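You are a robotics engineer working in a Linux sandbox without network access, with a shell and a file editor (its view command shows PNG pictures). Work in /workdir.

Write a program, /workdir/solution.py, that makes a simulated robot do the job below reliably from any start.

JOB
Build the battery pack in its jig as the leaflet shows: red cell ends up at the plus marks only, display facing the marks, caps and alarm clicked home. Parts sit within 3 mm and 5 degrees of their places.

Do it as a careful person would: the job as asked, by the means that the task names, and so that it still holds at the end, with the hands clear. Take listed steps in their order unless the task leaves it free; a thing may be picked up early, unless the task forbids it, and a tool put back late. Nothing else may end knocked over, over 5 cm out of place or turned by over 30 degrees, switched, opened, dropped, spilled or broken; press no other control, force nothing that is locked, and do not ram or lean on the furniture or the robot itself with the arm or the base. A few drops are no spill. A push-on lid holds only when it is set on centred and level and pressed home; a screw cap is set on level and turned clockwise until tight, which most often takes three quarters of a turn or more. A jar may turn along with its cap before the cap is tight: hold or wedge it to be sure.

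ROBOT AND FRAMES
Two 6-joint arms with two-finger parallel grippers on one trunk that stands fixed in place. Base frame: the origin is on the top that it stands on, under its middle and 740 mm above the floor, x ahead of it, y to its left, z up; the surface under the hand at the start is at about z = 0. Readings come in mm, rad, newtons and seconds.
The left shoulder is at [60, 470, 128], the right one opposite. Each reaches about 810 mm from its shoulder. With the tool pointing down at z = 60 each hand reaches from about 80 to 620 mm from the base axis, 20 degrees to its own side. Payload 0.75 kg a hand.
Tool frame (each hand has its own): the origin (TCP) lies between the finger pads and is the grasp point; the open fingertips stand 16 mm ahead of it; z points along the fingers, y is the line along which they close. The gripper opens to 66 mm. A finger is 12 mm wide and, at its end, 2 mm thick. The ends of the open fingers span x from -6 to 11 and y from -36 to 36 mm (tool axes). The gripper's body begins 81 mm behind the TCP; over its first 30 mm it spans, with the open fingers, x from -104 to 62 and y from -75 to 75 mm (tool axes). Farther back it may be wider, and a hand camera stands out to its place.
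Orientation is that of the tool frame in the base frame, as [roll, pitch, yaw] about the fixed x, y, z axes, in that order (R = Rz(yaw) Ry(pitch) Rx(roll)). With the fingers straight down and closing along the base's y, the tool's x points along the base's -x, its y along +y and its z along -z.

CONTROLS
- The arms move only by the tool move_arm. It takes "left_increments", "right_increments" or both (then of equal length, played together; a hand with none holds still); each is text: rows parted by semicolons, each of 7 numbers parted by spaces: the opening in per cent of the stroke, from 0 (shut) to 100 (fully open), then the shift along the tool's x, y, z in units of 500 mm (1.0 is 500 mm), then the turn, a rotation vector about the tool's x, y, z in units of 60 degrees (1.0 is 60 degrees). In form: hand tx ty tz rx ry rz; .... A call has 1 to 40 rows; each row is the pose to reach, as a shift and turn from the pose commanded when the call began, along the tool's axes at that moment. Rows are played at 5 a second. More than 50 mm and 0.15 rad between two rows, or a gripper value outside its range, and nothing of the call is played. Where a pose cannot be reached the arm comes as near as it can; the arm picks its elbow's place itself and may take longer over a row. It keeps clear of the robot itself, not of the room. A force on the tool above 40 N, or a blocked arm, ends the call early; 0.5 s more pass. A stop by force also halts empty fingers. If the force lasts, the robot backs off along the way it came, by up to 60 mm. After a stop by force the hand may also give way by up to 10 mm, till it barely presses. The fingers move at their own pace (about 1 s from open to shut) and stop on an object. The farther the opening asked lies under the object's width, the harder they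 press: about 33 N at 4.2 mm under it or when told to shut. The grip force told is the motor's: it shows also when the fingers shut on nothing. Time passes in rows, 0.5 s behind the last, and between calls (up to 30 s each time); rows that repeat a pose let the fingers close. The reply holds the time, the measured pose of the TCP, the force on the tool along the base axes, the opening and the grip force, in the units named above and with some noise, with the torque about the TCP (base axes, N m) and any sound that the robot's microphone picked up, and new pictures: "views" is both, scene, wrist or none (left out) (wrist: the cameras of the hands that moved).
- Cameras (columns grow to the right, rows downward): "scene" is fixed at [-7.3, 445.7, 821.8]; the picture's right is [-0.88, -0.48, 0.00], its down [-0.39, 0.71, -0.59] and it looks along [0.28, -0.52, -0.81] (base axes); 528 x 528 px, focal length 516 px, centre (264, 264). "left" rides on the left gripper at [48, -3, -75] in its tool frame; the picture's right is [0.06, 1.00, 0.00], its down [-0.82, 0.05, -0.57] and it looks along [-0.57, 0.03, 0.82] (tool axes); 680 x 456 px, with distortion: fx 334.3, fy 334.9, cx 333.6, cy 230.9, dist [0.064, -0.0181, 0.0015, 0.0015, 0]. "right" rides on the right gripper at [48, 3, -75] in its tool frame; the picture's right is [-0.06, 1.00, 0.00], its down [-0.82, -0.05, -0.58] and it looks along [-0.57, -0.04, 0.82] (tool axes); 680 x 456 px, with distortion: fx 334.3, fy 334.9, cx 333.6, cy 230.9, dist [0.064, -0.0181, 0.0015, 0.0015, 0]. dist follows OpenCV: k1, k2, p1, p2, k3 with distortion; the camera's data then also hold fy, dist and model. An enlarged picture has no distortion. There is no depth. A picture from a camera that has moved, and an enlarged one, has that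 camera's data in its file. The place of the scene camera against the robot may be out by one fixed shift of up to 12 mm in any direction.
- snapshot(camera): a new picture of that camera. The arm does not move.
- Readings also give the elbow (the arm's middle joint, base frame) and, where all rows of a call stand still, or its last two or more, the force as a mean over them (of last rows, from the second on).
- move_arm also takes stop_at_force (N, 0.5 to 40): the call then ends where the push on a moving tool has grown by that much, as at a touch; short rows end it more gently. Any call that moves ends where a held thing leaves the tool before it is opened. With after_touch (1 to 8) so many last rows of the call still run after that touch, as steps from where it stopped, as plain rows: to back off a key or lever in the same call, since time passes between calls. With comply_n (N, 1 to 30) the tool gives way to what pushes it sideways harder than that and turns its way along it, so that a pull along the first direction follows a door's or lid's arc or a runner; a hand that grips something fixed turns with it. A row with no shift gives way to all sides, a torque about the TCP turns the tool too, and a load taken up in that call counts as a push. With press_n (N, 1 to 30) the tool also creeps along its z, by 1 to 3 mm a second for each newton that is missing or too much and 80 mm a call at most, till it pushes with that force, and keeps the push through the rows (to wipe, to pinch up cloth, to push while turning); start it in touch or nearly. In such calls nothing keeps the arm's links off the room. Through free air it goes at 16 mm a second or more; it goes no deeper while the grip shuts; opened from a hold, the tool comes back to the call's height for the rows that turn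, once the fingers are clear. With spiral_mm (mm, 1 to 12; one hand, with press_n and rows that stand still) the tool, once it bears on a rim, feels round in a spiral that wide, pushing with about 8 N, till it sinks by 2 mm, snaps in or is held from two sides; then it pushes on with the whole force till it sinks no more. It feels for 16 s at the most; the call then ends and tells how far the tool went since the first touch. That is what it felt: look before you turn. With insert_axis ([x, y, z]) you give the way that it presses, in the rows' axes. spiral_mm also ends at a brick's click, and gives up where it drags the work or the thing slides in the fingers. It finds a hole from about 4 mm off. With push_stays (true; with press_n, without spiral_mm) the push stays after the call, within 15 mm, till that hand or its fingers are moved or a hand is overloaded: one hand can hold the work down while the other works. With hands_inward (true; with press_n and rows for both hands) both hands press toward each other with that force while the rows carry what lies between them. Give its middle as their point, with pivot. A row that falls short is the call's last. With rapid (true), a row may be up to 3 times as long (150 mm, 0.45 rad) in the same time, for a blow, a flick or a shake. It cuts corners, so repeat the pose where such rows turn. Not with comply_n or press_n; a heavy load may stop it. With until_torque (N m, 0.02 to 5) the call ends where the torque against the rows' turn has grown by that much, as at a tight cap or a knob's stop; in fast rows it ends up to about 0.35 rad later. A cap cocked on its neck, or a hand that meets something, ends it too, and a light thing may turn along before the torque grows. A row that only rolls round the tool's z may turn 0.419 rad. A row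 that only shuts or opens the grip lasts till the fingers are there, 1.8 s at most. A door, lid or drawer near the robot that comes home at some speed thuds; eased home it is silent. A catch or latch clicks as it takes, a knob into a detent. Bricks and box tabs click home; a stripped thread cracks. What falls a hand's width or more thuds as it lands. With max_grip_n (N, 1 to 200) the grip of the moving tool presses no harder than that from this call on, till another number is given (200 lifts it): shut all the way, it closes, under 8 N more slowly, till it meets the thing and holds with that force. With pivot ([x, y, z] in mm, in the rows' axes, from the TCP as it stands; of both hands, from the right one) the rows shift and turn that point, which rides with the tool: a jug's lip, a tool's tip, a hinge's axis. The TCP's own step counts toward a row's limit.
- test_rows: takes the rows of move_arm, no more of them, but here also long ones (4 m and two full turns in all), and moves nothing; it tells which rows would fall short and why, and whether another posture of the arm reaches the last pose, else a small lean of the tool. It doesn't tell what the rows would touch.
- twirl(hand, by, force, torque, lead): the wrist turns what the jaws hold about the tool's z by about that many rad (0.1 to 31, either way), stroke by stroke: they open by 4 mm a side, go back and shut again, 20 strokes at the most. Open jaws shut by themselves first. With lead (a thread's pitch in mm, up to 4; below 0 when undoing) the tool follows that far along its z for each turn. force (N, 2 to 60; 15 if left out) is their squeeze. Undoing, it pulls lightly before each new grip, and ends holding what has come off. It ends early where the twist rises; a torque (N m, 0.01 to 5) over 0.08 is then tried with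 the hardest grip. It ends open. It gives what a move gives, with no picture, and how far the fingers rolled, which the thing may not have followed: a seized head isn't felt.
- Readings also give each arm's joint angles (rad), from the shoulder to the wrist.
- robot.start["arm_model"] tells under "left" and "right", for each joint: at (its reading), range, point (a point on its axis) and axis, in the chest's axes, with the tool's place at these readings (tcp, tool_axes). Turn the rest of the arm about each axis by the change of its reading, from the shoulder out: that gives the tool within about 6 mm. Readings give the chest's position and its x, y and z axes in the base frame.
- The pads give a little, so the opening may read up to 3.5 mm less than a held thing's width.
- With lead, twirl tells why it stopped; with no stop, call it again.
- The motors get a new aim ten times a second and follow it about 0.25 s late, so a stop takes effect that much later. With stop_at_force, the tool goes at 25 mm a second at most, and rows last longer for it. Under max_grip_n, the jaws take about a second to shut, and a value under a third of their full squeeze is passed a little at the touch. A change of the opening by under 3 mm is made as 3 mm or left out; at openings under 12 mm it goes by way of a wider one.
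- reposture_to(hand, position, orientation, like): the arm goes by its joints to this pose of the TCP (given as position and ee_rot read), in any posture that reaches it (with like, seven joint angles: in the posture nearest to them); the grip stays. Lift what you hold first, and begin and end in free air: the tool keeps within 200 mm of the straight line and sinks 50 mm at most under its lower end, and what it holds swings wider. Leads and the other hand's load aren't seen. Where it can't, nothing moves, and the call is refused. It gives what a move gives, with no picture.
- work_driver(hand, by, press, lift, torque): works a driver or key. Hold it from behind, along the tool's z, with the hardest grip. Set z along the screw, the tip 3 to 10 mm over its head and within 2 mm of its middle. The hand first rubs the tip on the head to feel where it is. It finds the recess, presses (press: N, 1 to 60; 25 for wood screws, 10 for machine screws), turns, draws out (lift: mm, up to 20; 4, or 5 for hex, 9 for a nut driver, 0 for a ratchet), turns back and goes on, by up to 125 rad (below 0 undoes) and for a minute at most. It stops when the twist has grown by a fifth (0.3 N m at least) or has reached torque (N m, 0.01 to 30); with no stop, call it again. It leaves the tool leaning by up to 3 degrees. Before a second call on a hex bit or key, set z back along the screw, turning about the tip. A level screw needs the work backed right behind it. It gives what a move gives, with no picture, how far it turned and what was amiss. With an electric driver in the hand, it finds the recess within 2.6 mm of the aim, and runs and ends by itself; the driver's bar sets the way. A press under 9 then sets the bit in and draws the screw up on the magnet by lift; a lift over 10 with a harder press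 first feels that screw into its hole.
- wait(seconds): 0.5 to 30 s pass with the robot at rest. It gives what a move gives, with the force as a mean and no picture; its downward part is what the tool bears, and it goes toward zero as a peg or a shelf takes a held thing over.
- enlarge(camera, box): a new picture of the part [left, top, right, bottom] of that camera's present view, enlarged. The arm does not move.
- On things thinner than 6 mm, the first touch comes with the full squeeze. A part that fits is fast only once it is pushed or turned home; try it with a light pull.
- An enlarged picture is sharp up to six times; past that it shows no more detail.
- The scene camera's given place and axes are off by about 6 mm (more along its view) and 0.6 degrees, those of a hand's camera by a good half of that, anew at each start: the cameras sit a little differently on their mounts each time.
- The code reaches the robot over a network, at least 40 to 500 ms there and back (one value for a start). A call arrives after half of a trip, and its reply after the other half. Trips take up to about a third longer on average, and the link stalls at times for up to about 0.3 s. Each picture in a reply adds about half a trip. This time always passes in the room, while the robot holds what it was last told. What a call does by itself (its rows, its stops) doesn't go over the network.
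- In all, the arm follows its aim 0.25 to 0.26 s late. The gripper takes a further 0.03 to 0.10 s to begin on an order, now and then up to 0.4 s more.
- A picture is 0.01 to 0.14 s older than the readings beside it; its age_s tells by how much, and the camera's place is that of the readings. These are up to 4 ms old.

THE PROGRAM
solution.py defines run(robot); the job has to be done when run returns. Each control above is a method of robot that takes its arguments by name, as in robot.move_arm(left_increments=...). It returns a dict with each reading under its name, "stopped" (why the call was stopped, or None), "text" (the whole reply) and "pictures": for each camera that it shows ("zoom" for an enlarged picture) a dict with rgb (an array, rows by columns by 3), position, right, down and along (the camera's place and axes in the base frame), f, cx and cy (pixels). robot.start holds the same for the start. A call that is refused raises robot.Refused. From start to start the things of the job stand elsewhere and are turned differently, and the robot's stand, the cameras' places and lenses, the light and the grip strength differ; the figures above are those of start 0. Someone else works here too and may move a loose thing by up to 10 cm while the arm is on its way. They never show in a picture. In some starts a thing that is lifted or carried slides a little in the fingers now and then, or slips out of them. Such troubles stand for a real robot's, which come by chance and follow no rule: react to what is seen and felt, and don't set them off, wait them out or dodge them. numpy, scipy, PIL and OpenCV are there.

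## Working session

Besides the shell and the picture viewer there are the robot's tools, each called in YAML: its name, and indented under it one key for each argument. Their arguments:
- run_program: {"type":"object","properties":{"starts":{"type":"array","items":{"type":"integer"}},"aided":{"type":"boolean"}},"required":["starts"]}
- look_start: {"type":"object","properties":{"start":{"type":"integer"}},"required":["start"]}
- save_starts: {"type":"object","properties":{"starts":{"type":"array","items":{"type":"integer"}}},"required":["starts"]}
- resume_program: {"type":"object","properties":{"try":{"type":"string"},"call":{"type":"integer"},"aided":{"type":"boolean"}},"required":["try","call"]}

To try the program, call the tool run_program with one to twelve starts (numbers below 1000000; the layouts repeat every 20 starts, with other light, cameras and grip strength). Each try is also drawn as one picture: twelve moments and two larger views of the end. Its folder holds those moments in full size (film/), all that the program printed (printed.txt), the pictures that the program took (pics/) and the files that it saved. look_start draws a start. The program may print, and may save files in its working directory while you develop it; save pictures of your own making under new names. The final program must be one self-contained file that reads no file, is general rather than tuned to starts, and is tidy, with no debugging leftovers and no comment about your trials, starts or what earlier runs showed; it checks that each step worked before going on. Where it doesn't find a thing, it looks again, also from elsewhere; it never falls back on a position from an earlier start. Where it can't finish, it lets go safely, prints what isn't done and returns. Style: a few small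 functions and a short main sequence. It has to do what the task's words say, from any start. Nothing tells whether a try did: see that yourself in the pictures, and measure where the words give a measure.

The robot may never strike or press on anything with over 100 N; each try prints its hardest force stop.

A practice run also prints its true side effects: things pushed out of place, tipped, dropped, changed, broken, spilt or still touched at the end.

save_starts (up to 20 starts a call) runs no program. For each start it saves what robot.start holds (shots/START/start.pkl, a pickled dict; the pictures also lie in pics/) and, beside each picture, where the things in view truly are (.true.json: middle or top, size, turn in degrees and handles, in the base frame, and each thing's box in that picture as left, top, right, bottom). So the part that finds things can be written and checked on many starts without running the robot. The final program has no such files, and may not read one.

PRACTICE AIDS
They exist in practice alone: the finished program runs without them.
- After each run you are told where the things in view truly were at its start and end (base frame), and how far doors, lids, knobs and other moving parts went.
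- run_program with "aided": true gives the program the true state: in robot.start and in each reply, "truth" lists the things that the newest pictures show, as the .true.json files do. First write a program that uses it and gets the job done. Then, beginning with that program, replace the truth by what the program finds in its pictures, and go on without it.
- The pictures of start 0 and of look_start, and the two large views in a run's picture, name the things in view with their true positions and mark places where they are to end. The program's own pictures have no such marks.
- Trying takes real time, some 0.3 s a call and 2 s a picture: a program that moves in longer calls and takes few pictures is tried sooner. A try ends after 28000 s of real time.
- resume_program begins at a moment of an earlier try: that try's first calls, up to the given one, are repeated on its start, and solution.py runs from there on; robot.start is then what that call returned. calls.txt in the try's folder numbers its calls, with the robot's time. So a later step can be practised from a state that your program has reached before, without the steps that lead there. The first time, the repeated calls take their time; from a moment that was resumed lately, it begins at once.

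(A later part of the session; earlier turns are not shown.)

```bash
cd /workdir && sed -n 1,400p solution.py
```

```text
"""Builds the battery pack in its jig, in the leaflet's order.

The board and the parts are modelled as boxes and cylinders and fitted to the pictures. Each sighting of
the board also tells an arm where it truly is. A part is measured before the grasp and again in the
fingers, sunk into its seat by feel, and checked by its click or in a picture. After any setback the
hands are freed and the whole bench is searched anew.
"""
from functools import lru_cache
from itertools import product

import cv2
import numpy as np
from numpy.linalg import inv, norm
from scipy.ndimage import gaussian_filter1d, maximum_filter1d
from scipy.spatial.transform import Rotation

X, Y, Z = np.eye(3)
RNG = np.random.default_rng(0)


class Trouble(Exception):
    """A step that did not work out."""


# ---------------------------------------------------------------- poses
# 4 x 4 matrices in mm, angles in degrees. These functions also take stacks of them.

def pose(shift=(0, 0, 0), rot=np.eye(3)):
    out = np.zeros(np.broadcast_shapes(np.shape(shift)[:-1], rot.shape[:-2]) + (4, 4))
    out[..., :3, :3], out[..., :3, 3], out[..., 3, 3] = rot, shift, 1
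    return out


def turn(axis, degrees):
    v = np.radians(degrees)[..., None] * axis
    return pose(rot=Rotation.from_rotvec(v.reshape(-1, 3)).as_matrix().reshape(v.shape + (3,)))


def apply(t, points):
    shift = t[:3, 3] if t.ndim == 2 else t[..., None, :3, 3]
    return np.asarray(points, float) @ t[..., :3, :3].swapaxes(-1, -2) + shift


def step(v):
    """The pose of six numbers: a shift and a rotation vector."""
    return pose(v[..., :3]) @ turn(v[..., 3:], 1.0)


def unstep(t):
    spin = Rotation.from_matrix(t[..., :3, :3].reshape(-1, 3, 3)).as_rotvec(degrees=True)
    return np.concatenate([t[..., :3, 3], spin.reshape(t.shape[:-2] + (3,))], -1)


def lattice(xs, ys, zs):
    return np.array(np.meshgrid(xs, ys, zs)).reshape(3, -1).T


def unit(v):
    return v / np.maximum(norm(v, axis=-1, keepdims=True), 1e-9)


def angle(a, b):
    return np.degrees(np.arccos(np.clip((unit(a) * unit(b)).sum(-1), -1, 1)))


def bearing(direction):
    return np.degrees(np.arctan2(direction[1], direction[0]))


# ---------------------------------------------------------------- shapes

PAINT = dict(wood=(202, 169, 134), mat=(112, 162, 137), black=(52, 52, 52), dark=(15, 15, 15),
             grey=(122, 122, 122), white=(215, 215, 210), silver=(198, 192, 186), teal=(50, 105, 108),
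             red=(205, 68, 62), yellow=(190, 157, 46), pcb=(68, 148, 92), orange=(225, 125, 50),
             amber=(200, 145, 40), blue=(62, 108, 190))
HUE, COLOURS = {name: i for i, name in enumerate(PAINT)}, np.array(list(PAINT.values()))


def tones(rgb):
    """Red against green, blue against green and brightness, all as logarithms."""
    logs = np.log(np.asarray(rgb, np.float32) + 20)
    return logs @ np.float32([[1, 0, 0.15], [-1, -1, 0.15], [0, 1, 0.15]])


TONES = tones(COLOURS)


def box(paint, size, z0, z1, at=(0, 0), bevel=0.0):
    half = np.array(size) / 2
    return [(*(at - half), z0, *(at + half), z1, HUE[paint], 0, bevel)]


def disc(paint, width, z0, z1, at=(0, 0), bevel=0.0):
    return [box(paint, (width, width), z0, z1, at)[0][:7] + (1, bevel)]


def walls(paint, outer, inner, z0, z1, at=(0, 0)):
    (ox, oy), (ix, iy) = outer, inner
    return [solid for s in (-1, 1) for solid in
            box(paint, ((ox - ix) / 2, oy), z0, z1, (at[0] + s * (ox + ix) / 4, at[1]))
            + box(paint, (ix, (oy - iy) / 2), z0, z1, (at[0], at[1] + s * (oy + iy) / 4))]


class Shape:
    """Upright boxes and cylinders, with sample points along their edges."""

    def __init__(self, solids, spacing=1.5):
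        table = np.array(solids, float)
        self.solids = solids
        self.lo, self.hi = table[:, :3], table[:, 3:6]
        self.paint, self.round, self.bevel = table[:, 6].astype(int), table[:, 7] > 0, table[:, 8]
        self.mid, self.half = (self.lo + self.hi) / 2, (self.hi - self.lo) / 2
        self.bounds = np.array([self.lo.min(0), self.hi.max(0)])
        self.corners = lattice(*self.bounds.T)
        self.spacing = spacing
        point, n1, n2, owner = (np.concatenate(c) for c in zip(*self.outline()))
        e = 0.01
        a, b, across = (self.gaps(point + e * i * n1 + e * j * n2) < 0 for i, j in ((1, -1), (-1, 1), (1, 1)))
        ridge = ~(a | b | across).any(1)
        seam = (a.any(1) ^ b.any(1)) & ~((a | b) & (self.paint == self.paint[owner, None])).any(1)
        real = ridge | seam
        self.edges = point[real], n1[real], n2[real], owner[real]

    def outline(self):
        for i, (mid, half) in enumerate(zip(self.mid, self.half)):
            def spread(length):
                n = int(np.clip(length / self.spacing, 1, 70))
                return (np.arange(n)[:, None] + 0.5) / n
            if self.round[i]:
                a = spread(max(2 * np.pi * half[0], 10 * self.spacing)) * 2 * np.pi
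                out = np.cos(a) * X + np.sin(a) * Y
                lines = [(mid + out * half[0] + s * half[2] * Z, out, s * Z) for s in (-1, 1)]
            else:
                lines = [(mid + half * (a * u + b * v + (2 * spread(2 * half @ w) - 1) * w), a * u, b * v)
                         for u, v, w in ((X, Y, Z), (Y, Z, X), (Z, X, Y)) if half @ w > 0.6
                         for a in (-1, 1) for b in (-1, 1)]
            for p, n1, n2 in lines:
                yield p, n1 + 0 * p, n2 + 0 * p, np.full(len(p), i)

    def gaps(self, points):
        """Distance from each point to each solid; below zero inside."""
        d = np.abs(points[:, None] - self.mid)
        q = d - self.half
        if self.round.any():
            q[:, self.round, 0] = np.hypot(d[:, self.round, 0], d[:, self.round, 1]) - self.half[self.round, 0]
            q[:, self.round, 1] = -1e3
        return np.linalg.norm(np.maximum(q, 0), axis=2) + np.minimum(q.max(2), 0)

    def skin(self, count):
        """Points spread over the outside, with their normals and paints."""
        points = RNG.uniform(self.bounds[0] - 0.5, self.bounds[1] + 0.5, (150 * count, 3))
        gaps = self.gaps(points)
        near = np.flatnonzero(np.abs(gaps.min(1) - 0.25) < 0.25)[:count]
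        points, gaps = points[near], gaps[near]
        normals = unit(np.transpose([self.gaps(points + 0.01 * axis).min(1) - gaps.min(1) for axis in (X, Y, Z)]))
        return points - 0.5 * normals, normals, self.paint[gaps.argmin(1)]

    def cast(self, eye, rays):
        """How far along each ray the shape is met, and the paint there."""
        far, paint = np.full(len(rays), np.inf), np.zeros(len(rays), int)
        per = 1 / np.where(np.abs(rays) < 1e-9, 1e-9, rays)
        a, b = (self.bounds[0] - eye) * per, (self.bounds[1] - eye) * per
        use = np.flatnonzero(np.minimum(a, b).max(1) <= np.maximum(a, b).min(1))
        if len(use):
            enter, leave = [], []
            for k in range(3):
                a, b = np.outer(per[use, k], self.lo[:, k] - eye[k]), np.outer(per[use, k], self.hi[:, k] - eye[k])
                enter.append(np.minimum(a, b))
                leave.append(np.maximum(a, b))
            if self.round.any():
                flat, to = rays[use, :2], self.mid[self.round, :2] - eye[:2]
                aa, bb = (flat ** 2).sum(1, keepdims=True) + 1e-12, flat @ to.T
                root = bb ** 2 - aa * ((to ** 2).sum(1) - self.half[self.round, 0] ** 2)
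                reach = np.sign(root) * np.sqrt(np.abs(root))
                enter[0][:, self.round], leave[0][:, self.round] = (bb - reach) / aa, (bb + reach) / aa
            enter = np.maximum(np.maximum(enter[0], enter[1]), enter[2])
            enter[(enter > np.minimum(np.minimum(leave[0], leave[1]), leave[2])) | (enter < 0)] = np.inf
            far[use], paint[use] = enter.min(1), self.paint[enter.argmin(1)]
        return far, paint

    def edges_from(self, eye):
        """Edge points as sharp corners and as they look rounded, and their directions, with the cylinders' flanks."""
        point, n1, n2, owner = self.edges
        ray, along = unit(point - eye), np.cross(n1, n2)
        facing = np.c_[(ray * n1).sum(1), (ray * n2).sum(1)] < 0
        side = unit(np.cross(along, ray))
        side *= np.sign((side * (n1 + n2)).sum(1, keepdims=True))
        side = np.where(facing.all(1, keepdims=True), unit(n1 + n2), side)
        points, alongs = [point], [along]
        for i in np.flatnonzero(self.round & (self.half[:, 2] > 1)):
            to = eye - self.mid[i]
            spread = np.arccos(min(1, self.half[i, 0] / np.hypot(to[0], to[1])))
            height = np.arange(self.lo[i, 2] + 1, self.hi[i, 2] - self.bevel[i] - 0.5, self.spacing)[:, None] * Z
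            for a in np.arctan2(to[1], to[0]) + np.array([-spread, spread]):
                points.append(self.mid[i] * (1, 1, 0) + self.half[i, 0] * (np.cos(a) * X + np.sin(a) * Y) + height)
                alongs.append(Z + 0 * height)
        rounded = point + self.bevel[owner, None] * (side - n1 - n2)
        return np.concatenate(points), np.concatenate([rounded] + points[1:]), np.concatenate(alongs)


# ---------------------------------------------------------------- the kit
# Every frame has its origin at the middle of the underside, y along the pack towards its
# plus end, and x pointing away from the marks.

BOARD_TOP, PITCH, PIN_Y = 9.2, 25.0, 83.5
ENDS = (1, -1)
UPRIGHT, UPSIDE_DOWN, ON_SIDE, ON_END = 0 * Y, 180 * Y, 90 * Y, 90 * X


def case_solids():
    s = walls("black", (28, 153.4), (22.6, 147.6), BOARD_TOP, 38.7) + box("black", (22.6, 147.6), BOARD_TOP, 13.2)
    for k in range(6):
        at = (-14.2, (2.5 - k) * PITCH)
        s += box("black", (22.6, 2.4), 13.2, 38.7, (0, at[1] + PITCH / 2)) if k else []
        s += box("white" if k % 2 else "red", (0.4, 10.2), 27.9, 31.1, at)
        s += [] if k % 2 else box("red", (0.4, 3.2), 24.4, 34.6, at)
    for end in ENDS:
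        s += box("black", (28, 13.3), BOARD_TOP, 66.5, (0, 83.35 * end), 0.6)
        s += disc("silver", 4.8, 66.5, 94, (0, PIN_Y * end), 2.2)
    return s


def board_solids():
    """The project board with its jig, holders and rails."""
    s = box("mat", (255.7, 545.6), BOARD_TOP - 0.6, BOARD_TOP, (45, 0))
    s += walls("grey", (40.7, 193.1), (29.5, 181.5), BOARD_TOP, 19.7)
    s += walls("grey", (11.5, 27.3), (4.4, 19.7), BOARD_TOP, 16.2, (3.3, -189.9))
    for k in range(6):
        s += walls("grey", (28.7, 28.7), (22.7, 22.7), BOARD_TOP, 22.8, (60 * (k // 3) - 17, 45 * (k % 3) + 142.2))
    for end in ENDS:
        s += box("grey", (104.8, 8), BOARD_TOP, 17.7, (111.1, 50 * end - 112), 0.6)
    return s


def cell_solids():
    return (disc("silver", 16.3, 0, 0.1) + disc("teal", 19.5, 0.1, 1.1) + disc("teal", 21.2, 1.1, 58.2)
            + disc("red", 21.2, 58.2, 69) + disc("red", 19.5, 69, 69.9) + disc("silver", 8.8, 69.9, 70))


def spacer_solids():
    s = walls("yellow", (28, 153), (22, 147), 2.4, 10.6)
    for k in range(-2, 3):
        s += box("yellow", (22, 3), 2.4, 10.6, (0, k * PITCH))
    for end in ENDS:
        s += box("yellow", (28, 14), 0, 16, (0, PIN_Y * end)) + disc("dark", 5.6, -0.02, 16.02, (0, PIN_Y * end))
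    return s


def contact_solids():
    s = box("pcb", (28, 181), 0, 3) + walls("white", (9.4, 24.4), (4, 19), 3, 10, (0, -32))
    s += box("amber", (13.8, 22), 3, 9.8, (0, 40)) + box("amber", (8, 15.6), 9.8, 16.9, (0, 40))
    for k in range(-2, 3):
        s += box("silver", (4.2, 42.2), 3, 3.2, (-10.5 if k % 2 else 10.5, k * PITCH))
    return s + [solid for end in ENDS for solid in disc("dark", 5.8, -0.02, 3.02, (0, PIN_Y * end))]


def lock_cap_solids():
    return disc("orange", 16, 0, 13) + disc("orange", 13, 13, 14.5) + disc("dark", 6, -0.02, 1)


def alarm_solids():
    s = box("black", (12.8, 38), 6, 30, bevel=1.0) + box("silver", (3.6, 18.4), 0, 6)
    s += box("red", (0.5, 30.3), 12.3, 26, (-6.65, 0))
    return s + [solid for end in ENDS for solid in disc("grey", 9, 30, 30.3, (0, 9.1 * end))]


def socket_cap_solids():
    return (box("blue", (13.4, 21), 0, 8.9) + box("blue", (13.2, 20.8), 8.9, 16.8, bevel=0.8)
            + box("dark", (10.5, 18), -0.02, 1))


class Kind:
    """A kind of part: its shape, the ways it can lie, and the ways it can be pinched.

    folds is in how many turns about z it looks the same. The part meets its seat entry mm above home.
    A pinch is (point, closing axis, width, cost).
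    """

    def __init__(self, name, solids, lies, folds, entry, pinches, clicks=False):
        self.name, self.shape, self.pinches, self.entry, self.clicks = name, Shape(solids), pinches, entry, clicks
        self.skin = self.shape.skin(400)
        self.twins = turn(Z, np.arange(folds) * 360 / folds)
        self.middle = self.shape.bounds[1, 2] / 2 * Z
        self.flips = pose(self.middle) @ turn(np.eye(3), 180) @ pose(-self.middle)
        turns = turn(np.array(lies), 1.0) @ pose(-self.middle)
        self.rests = pose(-apply(turns, self.shape.corners)[..., 2].min(1)[:, None] * Z) @ turns


class Part:
    """One loose part. Its place is in the tool's frame while an arm holds it, and else in the base frame."""

    def __init__(self, kind, at):
        self.kind, self.place, self.origin, self.arm = kind, at, at, None

    @property
    def at(self):
        return self.arm.tool @ self.place if self.arm else self.place

    @at.setter
    def at(self, at):
        self.place = inv(self.arm.tool) @ at if self.arm else at

    @property
    def middle(self):
        return apply(self.at, self.kind.middle)


BOARD = Shape(board_solids() + case_solids(), 2.0)
STAND = Shape(disc("grey", 96, 0, 90) + disc("grey", 64, 90, 450, (-10, 0))
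              + box("black", (320, 220), 0, 30, (10, 470)) + box("black", (320, 220), 0, 30, (10, -470)), 20)
CELL = Kind("cell", cell_solids(), [UPRIGHT, UPSIDE_DOWN, ON_SIDE], 24, 25.5,
            [(z * Z, Y, 21, cost) for z, cost in ((12, 0), (22, 0.3), (35, 2), (48, 0.3), (58, 0))])
SPACER = Kind("spacer", spacer_solids(), [UPRIGHT], 2, 27.5,
              [((0, y, 6), X, 28, abs(y) / 12) for y in (0, -25, 25, -50, 50)])
CONTACT = Kind("contact board", contact_solids(), [UPRIGHT], 1, 10.3,
               [(0.5 * Z, X, 28, 0), ((0, 36, 8.5), X, 13.8, 3), ((0, -28, 8.5), X, 9.4, 5)])
LOCK_CAP = Kind("lock cap", lock_cap_solids(), [UPRIGHT, UPSIDE_DOWN, ON_SIDE], 24, 7.3,
                [(7.25 * Z, Y, 16, 0), (7.25 * Z, Z, 14.5, 4)], clicks=True)
ALARM = Kind("alarm", alarm_solids(), [UPRIGHT, UPSIDE_DOWN, ON_SIDE, -ON_SIDE, ON_END, -ON_END], 1, 6,
             [(21 * Z, X, 12.8, 0), (15.1 * Z, Z, 30.2, 6)] + [((x, 0, 19), Y, 38, 1 + abs(x)) for x in (0, -3, 3)],
             clicks=True)
SOCKET_CAP = Kind("socket cap", socket_cap_solids(), [UPRIGHT, UPSIDE_DOWN, ON_SIDE, ON_END], 2, 7,
                  [(9 * Z, X, 13.4, 0), (8.4 * Z, Z, 16.8, 5)] + [((x, 0, 9), Y, 21, abs(x)) for x in (0, -3, 3)],
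                  clicks=True)

# The leaflet's steps: the kind of part, and its seat on the board.
STEPS = [(CELL, pose((0, (k - 2.5) * PITCH, 13.2 if k % 2 else 83.2)) @ turn(Y, 180 * (k + 1))) for k in range(6)]
STEPS += [(SPACER, pose(66.5 * Z)), (CONTACT, pose(83.7 * Z))]
STEPS += [(LOCK_CAP, pose((0, PIN_Y * end, 86.7))) for end in ENDS]
STEPS += [(ALARM, pose((0, -32, 87.7))), (SOCKET_CAP, pose((0, 40, 93.5)))]


# ---------------------------------------------------------------- pictures and fitting

def stated_pose(picture):
    axes = np.array([picture[k] for k in ("right", "down", "along")]).T
    return pose(picture["position"], Rotation.from_matrix(axes).as_matrix())


class View:
    """A picture without distortion, and the pose of the camera that took it."""

    def __init__(self, picture, at=None):
        self.rgb, self.f = picture["rgb"], picture["f"]
        self.centre = np.array([picture["cx"], picture["cy"]]) - 0.5
        if "dist" in picture:
            lens = np.array([[self.f, 0, self.centre[0]], [0, picture["fy"], self.centre[1]], [0, 0, 1]])
            plain = np.array([[self.f, 0, self.centre[0]], [0, self.f, self.centre[1]], [0, 0, 1]])
            self.rgb = cv2.undistort(self.rgb, lens, np.array(picture["dist"], float), None, plain)
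        self.pose = stated_pose(picture) if at is None else at
        self.soft = cv2.GaussianBlur(np.float32(self.rgb), (0, 0), 0.7)
        self.open = (self.rgb.max(2) > 0).astype(np.uint8)
        self.open[:3] = self.open[-3:] = self.open[:, :3] = self.open[:, -3:] = 0

    @property
    def eye(self):
        return self.pose[:3, 3]

    def project(self, points):
        p = apply(inv(self.pose), points)
        return self.centre + self.f * p[..., :2] / np.maximum(p[..., 2:], 1)

    def rays(self, pixels):
        flat = (np.asarray(pixels, float) - self.centre) / self.f
        return unit(np.concatenate([flat, np.ones_like(flat[..., :1])], -1) @ self.pose[:3, :3].T)

    def on_level(self, pixels, z):
        ray = self.rays(pixels)
        return self.eye + ray * (z - self.eye[2]) / np.minimum(ray[..., 2:], -0.05)

    def shows(self, pixels):
        return sample(self.open, pixels, cv2.INTER_NEAREST) > 0


def sample(image, pixels, mode=cv2.INTER_LINEAR):
    grid = np.float32(pixels) if pixels.ndim == 3 else np.float32(pixels)[:, None]
    if not grid.size:
        return np.zeros(pixels.shape[:-1] + image.shape[2:], image.dtype)
    out = cv2.remap(image, grid, None, mode)
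    return out if pixels.ndim == 3 else out[:, 0]


def trace(bodies, eye, rays):
    """Range and paint of what each ray meets first, among the bodies and the table."""
    far = np.where(rays[:, 2] < 0, -eye[2] / np.minimum(rays[:, 2], -1e-9), np.inf)
    paint = np.full(len(rays), HUE["wood"])
    for shape, at in bodies:
        reach, hue = shape.cast(apply(inv(at), eye), rays @ at[:3, :3])
        paint = np.where(reach < far, hue, paint)
        far = np.minimum(far, reach)
    return far, paint


def visible_edges(view, shape, at, others):
    """Edge points of a body that a view should show: place, pixel, normal and the paints on both sides."""
    corner, point, along = shape.edges_from(apply(inv(at), view.eye))
    corner, point, along = apply(at, corner), apply(at, point), along @ at[:3, :3].T
    pixel = view.project(corner)
    run = view.project(corner + 0.1 * along) - pixel
    reach = np.linalg.norm(corner - view.eye, axis=1)
```

```bash
cd /workdir && sed -n 400,800p solution.py
```

```text
    reach = np.linalg.norm(corner - view.eye, axis=1)
    keep = np.flatnonzero(view.shows(pixel) & (np.linalg.norm(run, axis=1) * reach > 0.03 * view.f))
    bodies = [(shape, at)] + list(others)
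    keep = keep[trace(bodies, view.eye, unit(corner[keep] - view.eye))[0] > reach[keep] - 0.5]
    point, pixel, normal, scale = point[keep], pixel[keep], unit(run[keep, ::-1] * (1, -1)), view.f / reach[keep]
    beside = np.concatenate([pixel + k * normal for k in (-3, -1, 1, 3)])
    paint = trace(bodies, view.eye, view.rays(beside))[1].reshape(4, -1).T
    keep = (paint[:, 0] == paint[:, 1]) & (paint[:, 2] == paint[:, 3]) & ((paint[:, 1] != paint[:, 2]) | (scale > 2.5))
    return point[keep], view.project(point[keep]), normal[keep], paint[keep, 1:3]


def group_edges(view, group, at, others):
    """The visible edges of several bodies that move as one."""
    bodies = [(shape, at @ place) for shape, place in group]
    found = [visible_edges(view, *body, [b for b in bodies if b is not body] + others) for body in bodies]
    return [np.concatenate(column) for column in zip(*found)]


def edge_response(view, pixel, normal, paints, span):
    """At every pixel step along each edge's normal: the gradient, and how like that edge it looks."""
    line = pixel[:, None] + np.arange(-span - 1, span + 2)[None, :, None] * normal[:, None]
    across = (normal[:, ::-1] * (1, -1))[:, None]
    profile = sum(sample(view.soft, line + k * across) for k in (-1.3, 0, 1.3)) / 3
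    slope = tones(profile[:, 2:]) - tones(profile[:, :-2])
    wanted = TONES[paints[:, 1]] - TONES[paints[:, 0]]
    agree = np.clip(1.5 * (unit(slope) * unit(wanted)[:, None]).sum(2), 0, 1)
    agree = np.where(paints[:, :1] != paints[:, 1:], agree, 0.5)
    power, free = (slope ** 2).sum(2), sample(view.open, line, cv2.INTER_NEAREST)
    like = agree * power / (power + 0.07 ** 2) * free[:, 2:] * free[:, :-2]
    return np.linalg.norm(profile[:, 2:] - profile[:, :-2], axis=2), like


def edge_rows(view, point, normal, frame):
    """Pixels that each edge point moves along its normal per mm and degree that the frame moves."""
    local = apply(inv(view.pose), point)
    towards = np.c_[normal, -(normal * local[:, :2]).sum(1) / local[:, 2]] * (view.f / local[:, 2:])
    towards = towards @ view.pose[:3, :3].T @ frame[:3, :3]
    return np.c_[towards, np.radians(np.cross(apply(inv(frame), point), towards))]


def nearest_peaks(strength, like, guess, width):
    """For each edge point the best gradient peak near the guess: its offset and its worth."""
    span = strength.shape[1] // 2
    left, mid, right = strength[:, :-2], strength[:, 1:-1], strength[:, 2:]
    peak = (mid >= left) & (mid > right)
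    where = np.arange(1 - span, span) + 0.5 * (right - left) / np.maximum(2 * mid - left - right, 1e-6) * peak
    worth = peak * like[:, 1:-1] * np.exp(-0.5 * ((where - guess[:, None]) / width) ** 2)
    best = np.arange(len(mid)), worth.argmax(1)
    return where[best], worth[best]


def coarse_shift(rows, response, spread):
    """The pose change, searched from many draws of the prior, under which most edge points fall on edges."""
    rarity = ((rows @ np.linalg.inv(rows.T @ rows + np.linalg.inv(spread))) * rows).sum(1)
    pick = RNG.choice(len(rows), 400, p=rarity / rarity.sum())
    rows, response, span = rows[pick], np.pad(response[pick], ((0, 0), (1, 1))), response.shape[1] // 2 + 1
    prior, offsets = np.linalg.inv(spread), np.arange(-span, span + 1)
    outer = (rows[:, :, None] * rows[:, None]).reshape(-1, 36)
    tries = (RNG.normal(size=(1500, 6)) * RNG.uniform(0, 1.4, (1500, 1))) @ np.linalg.cholesky(spread).T
    for blur, keep in zip(np.geomspace(max(span / 12, 1.5), 1.0, 5), (120, 60, 30, 15, 8)):
        mass = gaussian_filter1d(response, blur, axis=1, mode="constant")
        centre = gaussian_filter1d(response * offsets, blur, axis=1, mode="constant") / (mass + 1e-6)
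        mass[:, [0, -1]] = 0
        for _ in range(4):
            index = np.arange(len(rows)), np.clip(np.rint(tries @ rows.T) + span, 0, 2 * span).astype(int)
            trust = mass[index] * blur
            best = np.argsort(0.002 * ((tries @ prior) * tries).sum(1) - np.sqrt(trust + 0.05).mean(1))[:keep]
            trust = trust[best] * 100 / len(rows) / blur ** 2
            pull = (trust * centre[index[0], index[1][best]]) @ rows
            tries = np.linalg.solve((trust @ outer).reshape(-1, 6, 6) + prior, pull[..., None])[..., 0]
    return tries[0]


def fit(shape, at, views, sigma, others=(), frame=None, coarse=True, edges=visible_edges):
    """Moves a body till its edges lie on those in the views.

    sigma is how unsure its pose is (mm and degrees, along and about the axes of frame).
    Returns the pose, the share of its edges that was found, and what the views tell of the pose.
    """
    frame = at if frame is None else frame
    spread = np.diag(np.square(sigma, dtype=float)) if np.ndim(sigma) == 1 else sigma
    prior, total = np.linalg.inv(spread), np.zeros(6)
    share, info = 0.0, np.zeros((6, 6))
    for wide in ((True, False, False) if coarse else (False, False)):
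        now = frame @ step(total) @ inv(frame) @ at
        seen = [(view, *edges(view, shape, now, others)) for view in views]
        seen = [s for s in seen if len(s[1]) > 3]
        if sum(len(s[1]) for s in seen) < 12:
            return at, 0.0, np.zeros((6, 6))
        rows = np.concatenate([edge_rows(s[0], s[1], s[3], frame @ pose(total[:3])) for s in seen])
        span = int(np.clip(2.5 * np.sqrt(((rows @ spread) * rows).sum(1)).mean() + 4, 8, 90)) if wide else 7
        strength, like = map(np.concatenate, zip(*(edge_response(s[0], *s[2:], span) for s in seen)))
        change = np.zeros(6)
        if wide:
            change = coarse_shift(rows, like ** 2, spread)
        for width in (3, 2.2, 1.6, 1.2, 1.2):
            where, worth = nearest_peaks(strength, like, rows @ change, width)
            trust = worth / max(1.0, worth.sum() / 40) / 0.6 ** 2
            info = (rows.T * trust) @ rows
            change = np.linalg.solve(info + prior, (rows.T * trust) @ where - prior @ total)
        total = unstep(pose(total[:3]) @ step(change) @ step(np.r_[0, 0, 0, total[3:]]))
        share = worth.sum() / sum(np.where(s[4][:, 0] == s[4][:, 1], 0.5, 1.0).sum() for s in seen)
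    return frame @ step(total) @ inv(frame) @ at, share, info


# ---------------------------------------------------------------- the hand (tool axes)

TIP, OPEN = 16.0, 66.0
# Sections of a finger: z, its x from and to, and its inner and outer face beyond half the opening.
FINGER = np.array([[TIP, -5.1, 5.1, 0.8, 2.1], [-18.7, -18.5, 11.8, 4.6, 16.7],
                   [-38.7, -26.3, 21.0, 6.8, 26.0], [-50, -30, 31, 7, 29], [-72, -24, 24, 7, 29]])
# The rest of the hand as boxes: rail, camera, mount and wrist.
PALM = [((-24, -78, -102), (30, 78, -73)), ((30, -12, -95), (64, 12, -68)),
        ((-106, -32, -135), (-40, 32, -92)), ((-38, -42, -235), (38, 42, -100))]


def finger_corners(opening, side, z):
    x0, x1, inner, outer = (np.interp(-z, -FINGER[:, 0], FINGER[:, k]) for k in range(1, 5))
    return np.array([(x, side * (opening / 2 + y), z) for x, y in ((x0, inner), (x1, inner), (x1, outer), (x0, outer))])


def hand_points(opening):
    """Points on the outside of the hand, and for each its grade: fingertip, finger or palm."""
    sections = [finger_corners(opening, side, z) for side in ENDS for z in (TIP, 10, 2, -8, -18, -28, -38, -50, -62)]
    points = [np.r_[corners, (corners[::2] + corners[1::2]) / 2] for corners in sections]
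    for lo, hi in PALM:
        grid = lattice(*(np.linspace(a, b, int((b - a) / 28) + 2) for a, b in zip(lo, hi)))
        points.append(grid[((grid == lo) | (grid == hi)).any(1)])
    points = np.concatenate(points)
    return points, np.digitize(-points[:, 2], [0, 65])


def hide_fingers(view, tool, opening):
    for side in ENDS:
        for near, far in zip(FINGER[:-1, 0], FINGER[1:, 0]):
            corners = np.r_[finger_corners(opening, side, near), finger_corners(opening, side, far)]
            outline = cv2.convexHull(np.int32(np.rint(view.project(apply(tool, corners)))))
            cv2.fillConvexPoly(view.open, outline, 0)
            cv2.polylines(view.open, [outline], True, 0, int(view.f / 70))


def finger_edges(view, opening, tool, _others):
    """The outline of the fingertips, in the form that visible_edges gives."""
    found = []
    for side in ENDS:
        tip, root = finger_corners(opening, side, TIP), finger_corners(opening, side, -18.7)
        middle = view.project(apply(tool, np.r_[tip, root].mean(0)))
        for a, b in ((tip[0], tip[1]), (tip[0], root[0]), (tip[2], root[2])):
            point = apply(tool, a + np.linspace(0.1, 0.9, 12)[:, None] * (b - a))
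            pixel = view.project(point)
            normal = unit(pixel[-1] - pixel[0])[::-1] * (1, -1)
            normal *= np.sign(normal @ (pixel[0] - middle))
            found.append((point, pixel, normal + 0 * pixel, np.tile([HUE["black"], HUE["silver"]], (12, 1))))
    return [np.concatenate(column) for column in zip(*found)]


def true_mount(pictures, mount, opening):
    """The camera's pose on the hand, from where its pictures show the fingers."""
    views = [View(picture, mount) for picture in pictures]
    tool = np.eye(4)
    for sigma in ([5, 5, 6, 0.3, 0.3, 0.3], [2, 2, 3, 0.2, 0.2, 0.2]):
        tool, share, _ = fit(opening, tool, views, sigma, frame=mount, edges=finger_edges)
    return inv(tool) @ mount, share


# ---------------------------------------------------------------- the arms

SHOULDER = dict(left=(60, 470, 128), right=(60, -470, 128))
LINKS = ((0 * Z, Z), (0 * Z, Y), (60 * X + 300 * Z, Y), (300 * Z, Z), (0 * Z, Y), (0 * Z, Z))
WRIST = 199.7
LEAN_BACK, STRETCH = -34, 28  # the least readings of shoulder and elbow; the room ends behind the shoulder
FRICTION = np.array([0.12, 0.6, 0.4, 0.13, 0.25, 0.18])  # how far each joint trails its aim
LAG = np.array([2, 3, 2.4, 4.5, 2, 3.5])  # how far it never trails, unless it pushes hard
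STIFFNESS = np.radians([43, 265, 227, 10, 37, 10])  # N m per degree
TOUCH = 7.5  # the upward force, as read, that friction alone does not explain
# How far the readings may be from the truth: joint zeros, flex per N m, the arm's foot, the tool.
ERRORS = np.ravel([[2.5] * 6, [0.01, 0.4, 0.6, 1.5, 1.5, 0.01], [12, 12, 3, 0.3, 0.3, 1.5], [3, 3, 3, 0.7, 0.7, 0.7]])
UNMODELLED = np.diag(np.square([1.0, 1.0, 1.0, 0.25, 0.25, 0.2]))


def chain(q):
    """The tool's pose from the shoulder, and each joint's place and axis."""
    at, places, axes = np.eye(4), [], []
    for k, (shift, axis) in enumerate(LINKS):
        at = at @ pose(shift) @ turn(axis, q[..., k])
        places.append(at[..., :3, 3])
        axes.append(at[..., :3, :3] @ axis)
    return at @ pose(WRIST * Z), np.stack(places, -2), np.stack(axes, -2)


def unchain(tool):
    """The joint angles for a tool pose from the shoulder; a stretched arm where it is too far."""
    wrist = tool[..., :3, 3] - WRIST * tool[..., :3, 2]
    upper, kink, fore = norm(LINKS[2][0]), np.radians(angle(LINKS[2][0], Z)), norm(LINKS[3][0])
    bend = np.arccos(np.clip(((wrist ** 2).sum(-1) - upper ** 2 - fore ** 2) / (2 * upper * fore), -1, 1))
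    lean = np.radians(angle(wrist, Z)) - np.arctan2(fore * np.sin(bend), upper + fore * np.cos(bend)) - kink
    waist, lean, bend = np.degrees([np.arctan2(wrist[..., 1], wrist[..., 0]), lean, bend + kink])
    m = turn(Y, -lean - bend) @ turn(Z, -waist) @ tool
    hand = np.degrees([np.arctan2(m[..., 1, 2], m[..., 0, 2]), np.arccos(np.clip(m[..., 2, 2], -1, 1)),
                       np.arctan2(m[..., 2, 1], -m[..., 2, 0])])
    return np.stack([waist, lean, bend, *hand], -1)


def levers(q, point):
    """Torque at each joint per newton of upward force at a point of the hand."""
    tool, places, axes = chain(q)
    return np.cross(axes, (tool @ pose(point))[..., None, :3, 3] - places)[..., 2] / 1000


def weight(q):
    return -7.4 * levers(q, -120 * Z)


def strain(q):
    """How awkward a posture is: near a joint's stop, leaning back, stretched, or with a straight wrist."""
    easy = np.array([[-150, -20, 62, -70, 50, -140], [150, 55, 150, 70, 108, 140]])
    worst = np.array([[-170, -32, 36, -130, 18, -168], [170, 67, 172, 130, 121, 168]])
    return (20 * np.maximum((q[..., None, :] - easy) / (worst - easy), 0) ** 4).sum((-1, -2))


class Arm:
    """One arm: what it reads, where it truly is, and how to get it somewhere."""

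    def __init__(self, robot, side):
        self.robot, self.side, self.foot = robot, side, pose(SHOULDER[side])
        self.errors, self.spread, self.sightings = 0 * ERRORS, np.diag(ERRORS ** 2), []
        self.held, self.local, self.clicked = None, np.eye(4), False
        self.note(robot.start)
        self.aim, self.opening, self.sag = self.q, OPEN, np.zeros(6)
        self.stated_mount = inv(self.read) @ stated_pose(robot.start["pictures"][side])
        self.mount = true_mount([robot.start["pictures"][side]], self.stated_mount, self.width)[0]

    def note(self, reply):
        turned = Rotation.from_euler("xyz", reply[self.side + "_ee_rot"]).as_matrix()
        self.read, self.width = pose(reply[self.side + "_position"], turned), reply[self.side + "_gripper_width"]
        self.q, self.force = unchain(inv(self.foot) @ self.read), np.array(reply[self.side + "_wrist_force"])
        heard = reply["text"].partition("heard:")[2].partition("\n")[0]
        self.reply, self.clicked = reply, self.clicked or "snap" in heard or "click" in heard

    def model(self, q, errors=None):
        """The true pose of the tool at these joint readings."""
        zero, flex, foot, tool = np.split(self.errors if errors is None else errors, 4, axis=-1)
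        return self.foot @ step(foot) @ chain(q + zero + flex * weight(q))[0] @ step(tool) @ self.local

    @property
    def tool(self):
        return self.model(self.q)

    def joints(self, tool):
        """The joint readings at which the tool truly has this pose."""
        zero, flex, foot, offset = np.split(self.errors, 4)
        q = plain = unchain(inv(self.foot @ step(foot)) @ tool @ inv(step(offset) @ self.local)) - zero
        for _ in range(2):
            q = plain - flex * weight(q)
        return q

    def misses(self, q, cameras):
        """How far these camera poses are from the model's, and how that changes with the model's errors."""
        nudged = self.errors + 0.01 * np.eye(len(ERRORS) + 1, len(ERRORS), -1)
        miss = unstep(inv(cameras) @ self.model(q, nudged[:, None]) @ self.mount)
        return miss[0], np.moveaxis(miss[1:] - miss[0], 0, -1) / 0.01

    def learn(self, camera, info):
        """Refits the model with one more sighting of where the camera truly is. What is left over holds locally."""
        self.sightings.append((self.q, camera, info @ inv(np.eye(6) + UNMODELLED @ info)))
        q, cameras, trust = map(np.array, zip(*self.sightings))
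        self.local = np.eye(4)
        for robust in (0, 0, 1, 1):
            miss, slope = self.misses(q, cameras)
            held = trust / (1 + robust * np.einsum("ni,nij,nj->n", miss, trust, miss) / 20)[:, None, None]
            pull = slope.swapaxes(1, 2) @ held
            self.spread = inv((pull @ slope).sum(0) + np.diag(ERRORS ** -2.0))
            gradient = (pull @ miss[..., None]).sum(0)[:, 0] + self.errors / ERRORS ** 2
            self.errors = self.errors - self.spread @ gradient
        self.local = self.mount @ step(-UNMODELLED @ trust[-1] @ self.misses(q, cameras)[0][-1]) @ inv(self.mount)

    def doubt(self):
        """The covariance of the camera's pose, in its own axes."""
        slope = self.misses(self.q[None], self.tool @ self.mount)[1][0]
        return slope @ self.spread @ slope.T + UNMODELLED

    def play(self, aims, pace=45.0, **options):
        """Sends joint aims as rows of at most pace mm."""
        rows = []
        for a, b in zip([self.aim, *aims], aims):
            shift, spin = norm(unstep(inv(chain(a)[0]) @ chain(b)[0]).reshape(2, 3), axis=1)
            n = int(max(shift / pace, spin / 6.0, np.abs(b - a).max() / 6.0)) + 1
            rows += list(np.linspace(a, b, n + 1)[1:])
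        for first in range(0, len(rows), 18):
            part = np.array(rows[first:first + 18])
            moves = unstep(inv(chain(self.aim)[0]) @ chain(part)[0]) / np.repeat([500, 60], 3)
            percent = min(100 * self.opening / OPEN, 100)
            text = "; ".join(" ".join(f"{v:.5f}" for v in (percent, *move)) for move in moves)
            self.note(self.robot.move_arm(**{self.side + "_increments": text}, **options))
            # Near its own body the robot cuts rows short, and then goes on from where it got to.
            cut = (np.abs(part[-1] + self.sag - self.q) > LAG).any() and norm(self.force) < 15
            self.aim = self.q if self.reply["stopped"] or cut else part[-1]
            if self.reply["stopped"]:
                raise Trouble(f"the {self.side} arm was stopped ({self.reply['stopped']})")

    def follow(self, path, pace=45.0):
        """Moves through these joint readings, aiming ahead by what friction and sag take off."""
        if (np.min(path, axis=0)[1:3] < (LEAN_BACK - 4, STRETCH - 1)).any():
            raise Trouble("the place is out of reach")
        aims, lead = [], np.clip(self.aim + self.sag - self.q, -FRICTION, FRICTION)
        for move, q in zip(np.diff([self.q, *path], axis=0), path):
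            lead = np.clip(lead + 4 * move, -FRICTION, FRICTION)
            aims.append(q - self.sag + lead)
        self.play(aims, pace)
        moved = (np.abs(lead) >= FRICTION) & (np.ptp([*path], axis=0) > 3)
        self.sag = np.clip(self.sag + 0.5 * moved * (self.q - path[-1]), -1, 1)

    def line(self, tool, pace=8.0):
        """Moves the tool straight to a pose."""
        here = self.tool
        move = unstep(inv(here) @ tool)
        parts = np.linspace(0, 1, int(norm(move) / (0.8 * pace)) + 3)[1:, None]
        self.follow(self.joints(here @ step(parts * move)), pace)

    def plumb(self, tool, point=TIP * Z, entry=0.0, firm=TOUCH, within=0.5):
        """Goes straight up or down to a pose in short steps, steering a point of the hand along the plumb line.

        The steps are shortest near both ends and entry mm above the pose. What bars the way is pushed
        straight down with up to firm newtons, or till it clicks. Gives the height that is left.
        """
        goal, steered, self.clicked = apply(tool, point), np.zeros(2), False
        first = left = apply(self.tool, point)[2] - goal[2]
        self.line(pose((first - np.clip(first, -3, 3)) * Z) @ tool)
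        for _ in range(150):
            here, before = apply(self.tool, point), left
            left = here[2] - goal[2]
            barred = self.force[2] > TOUCH and before - left < 0.5 and first > 0
            pushed = self.clicked and first > 0 or barred and self.force[2] > firm or norm(self.force) > 35
            if pushed or left * np.sign(first) < within:
                break
            if barred:
                change = -2.0 * levers(self.q, point) / STIFFNESS
            else:
                stride = np.clip(min(abs(left), abs(left - entry), abs(left - first) + 5) / 3, max(1, within), 8)
                play = np.repeat([0.8 * (0 < left < entry - 1), 0.2], 3)
                miss = np.r_[goal - here, unstep(tool @ inv(self.tool))[3:]]
                move = np.clip(0.7 * (miss - np.clip(miss, -play, play)), -1.5, 1.5) * (1, 1, 1, 0.4, 0.4, 0.4)
                move[2] = -np.sign(first) * (0.4 if 0 < left - entry < 5 and norm(miss[:2]) > 1.3 else stride)
                now = self.tool
                change = self.joints(pose(here) @ step(move) @ pose(-here) @ now) - self.joints(now)
                steered += move[:2]
            if norm(steered) > 25:
                raise Trouble(f"the {self.side} hand is caught on something")
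            self.play([self.aim + change / 2, self.aim + change])
        return left

    def relax(self):
        """Stops pushing, and stays in place."""
        self.play([self.q - self.sag] * 2, 6)

    def grip(self, width):
        self.opening = width
        self.play([self.aim] * 3)

    def view(self, picture):
        tool = self.tool
        view = View(picture, tool @ self.mount @ inv(self.read @ self.stated_mount) @ stated_pose(picture))
        hide_fingers(view, tool, self.width)
        return view

    def look(self):
        self.play([self.aim], views="wrist")
        return self.view(self.reply["pictures"][self.side])

    def zoom(self, points):
        """An enlarged view that holds these points, as far as the camera has them in sight."""
        plain = self.robot.start["pictures"][self.side]
        size = np.array(plain["rgb"].shape[1::-1])
        local = apply(inv(self.tool @ self.mount), points)
        pixels = np.clip((plain["cx"], plain["cy"]) + plain["f"] * local[:, :2] / np.maximum(local[:, 2:], 1), 0, size)
        half = size * np.clip((np.ptp(pixels, axis=0) / size).max() * 0.55, 1 / 10, 0.49)
        middle = np.clip((pixels.min(0) + pixels.max(0)) / 2, half, size - half)
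        box = [int(v) for v in (*(middle - half), *(middle + half))]
        return self.view(self.robot.enlarge(camera=self.side, box=box)["pictures"]["zoom"])


# ---------------------------------------------------------------- the bench as a map of heights

GRID = np.stack(np.meshgrid(np.arange(-100, 760, 2.0), np.arange(-640, 640, 2.0), [0], indexing="ij"), -1)[:, :, 0]


def spot(points):
    """The map's indices under these points."""
    index = np.clip((points[..., :2] - GRID[0, 0, :2]) / 2 + 0.5, 0, np.array(GRID.shape[:2]) - 1).astype(int)
    return index[..., 0], index[..., 1]


def around(point, mm):
    return norm(GRID - point * (1, 1, 0), axis=2) < mm


def widen(image, mm):
    return cv2.dilate(image, cv2.getStructuringElement(cv2.MORPH_ELLIPSE, (2 * (mm // 2) + 1,) * 2))


def relief(bodies):
```

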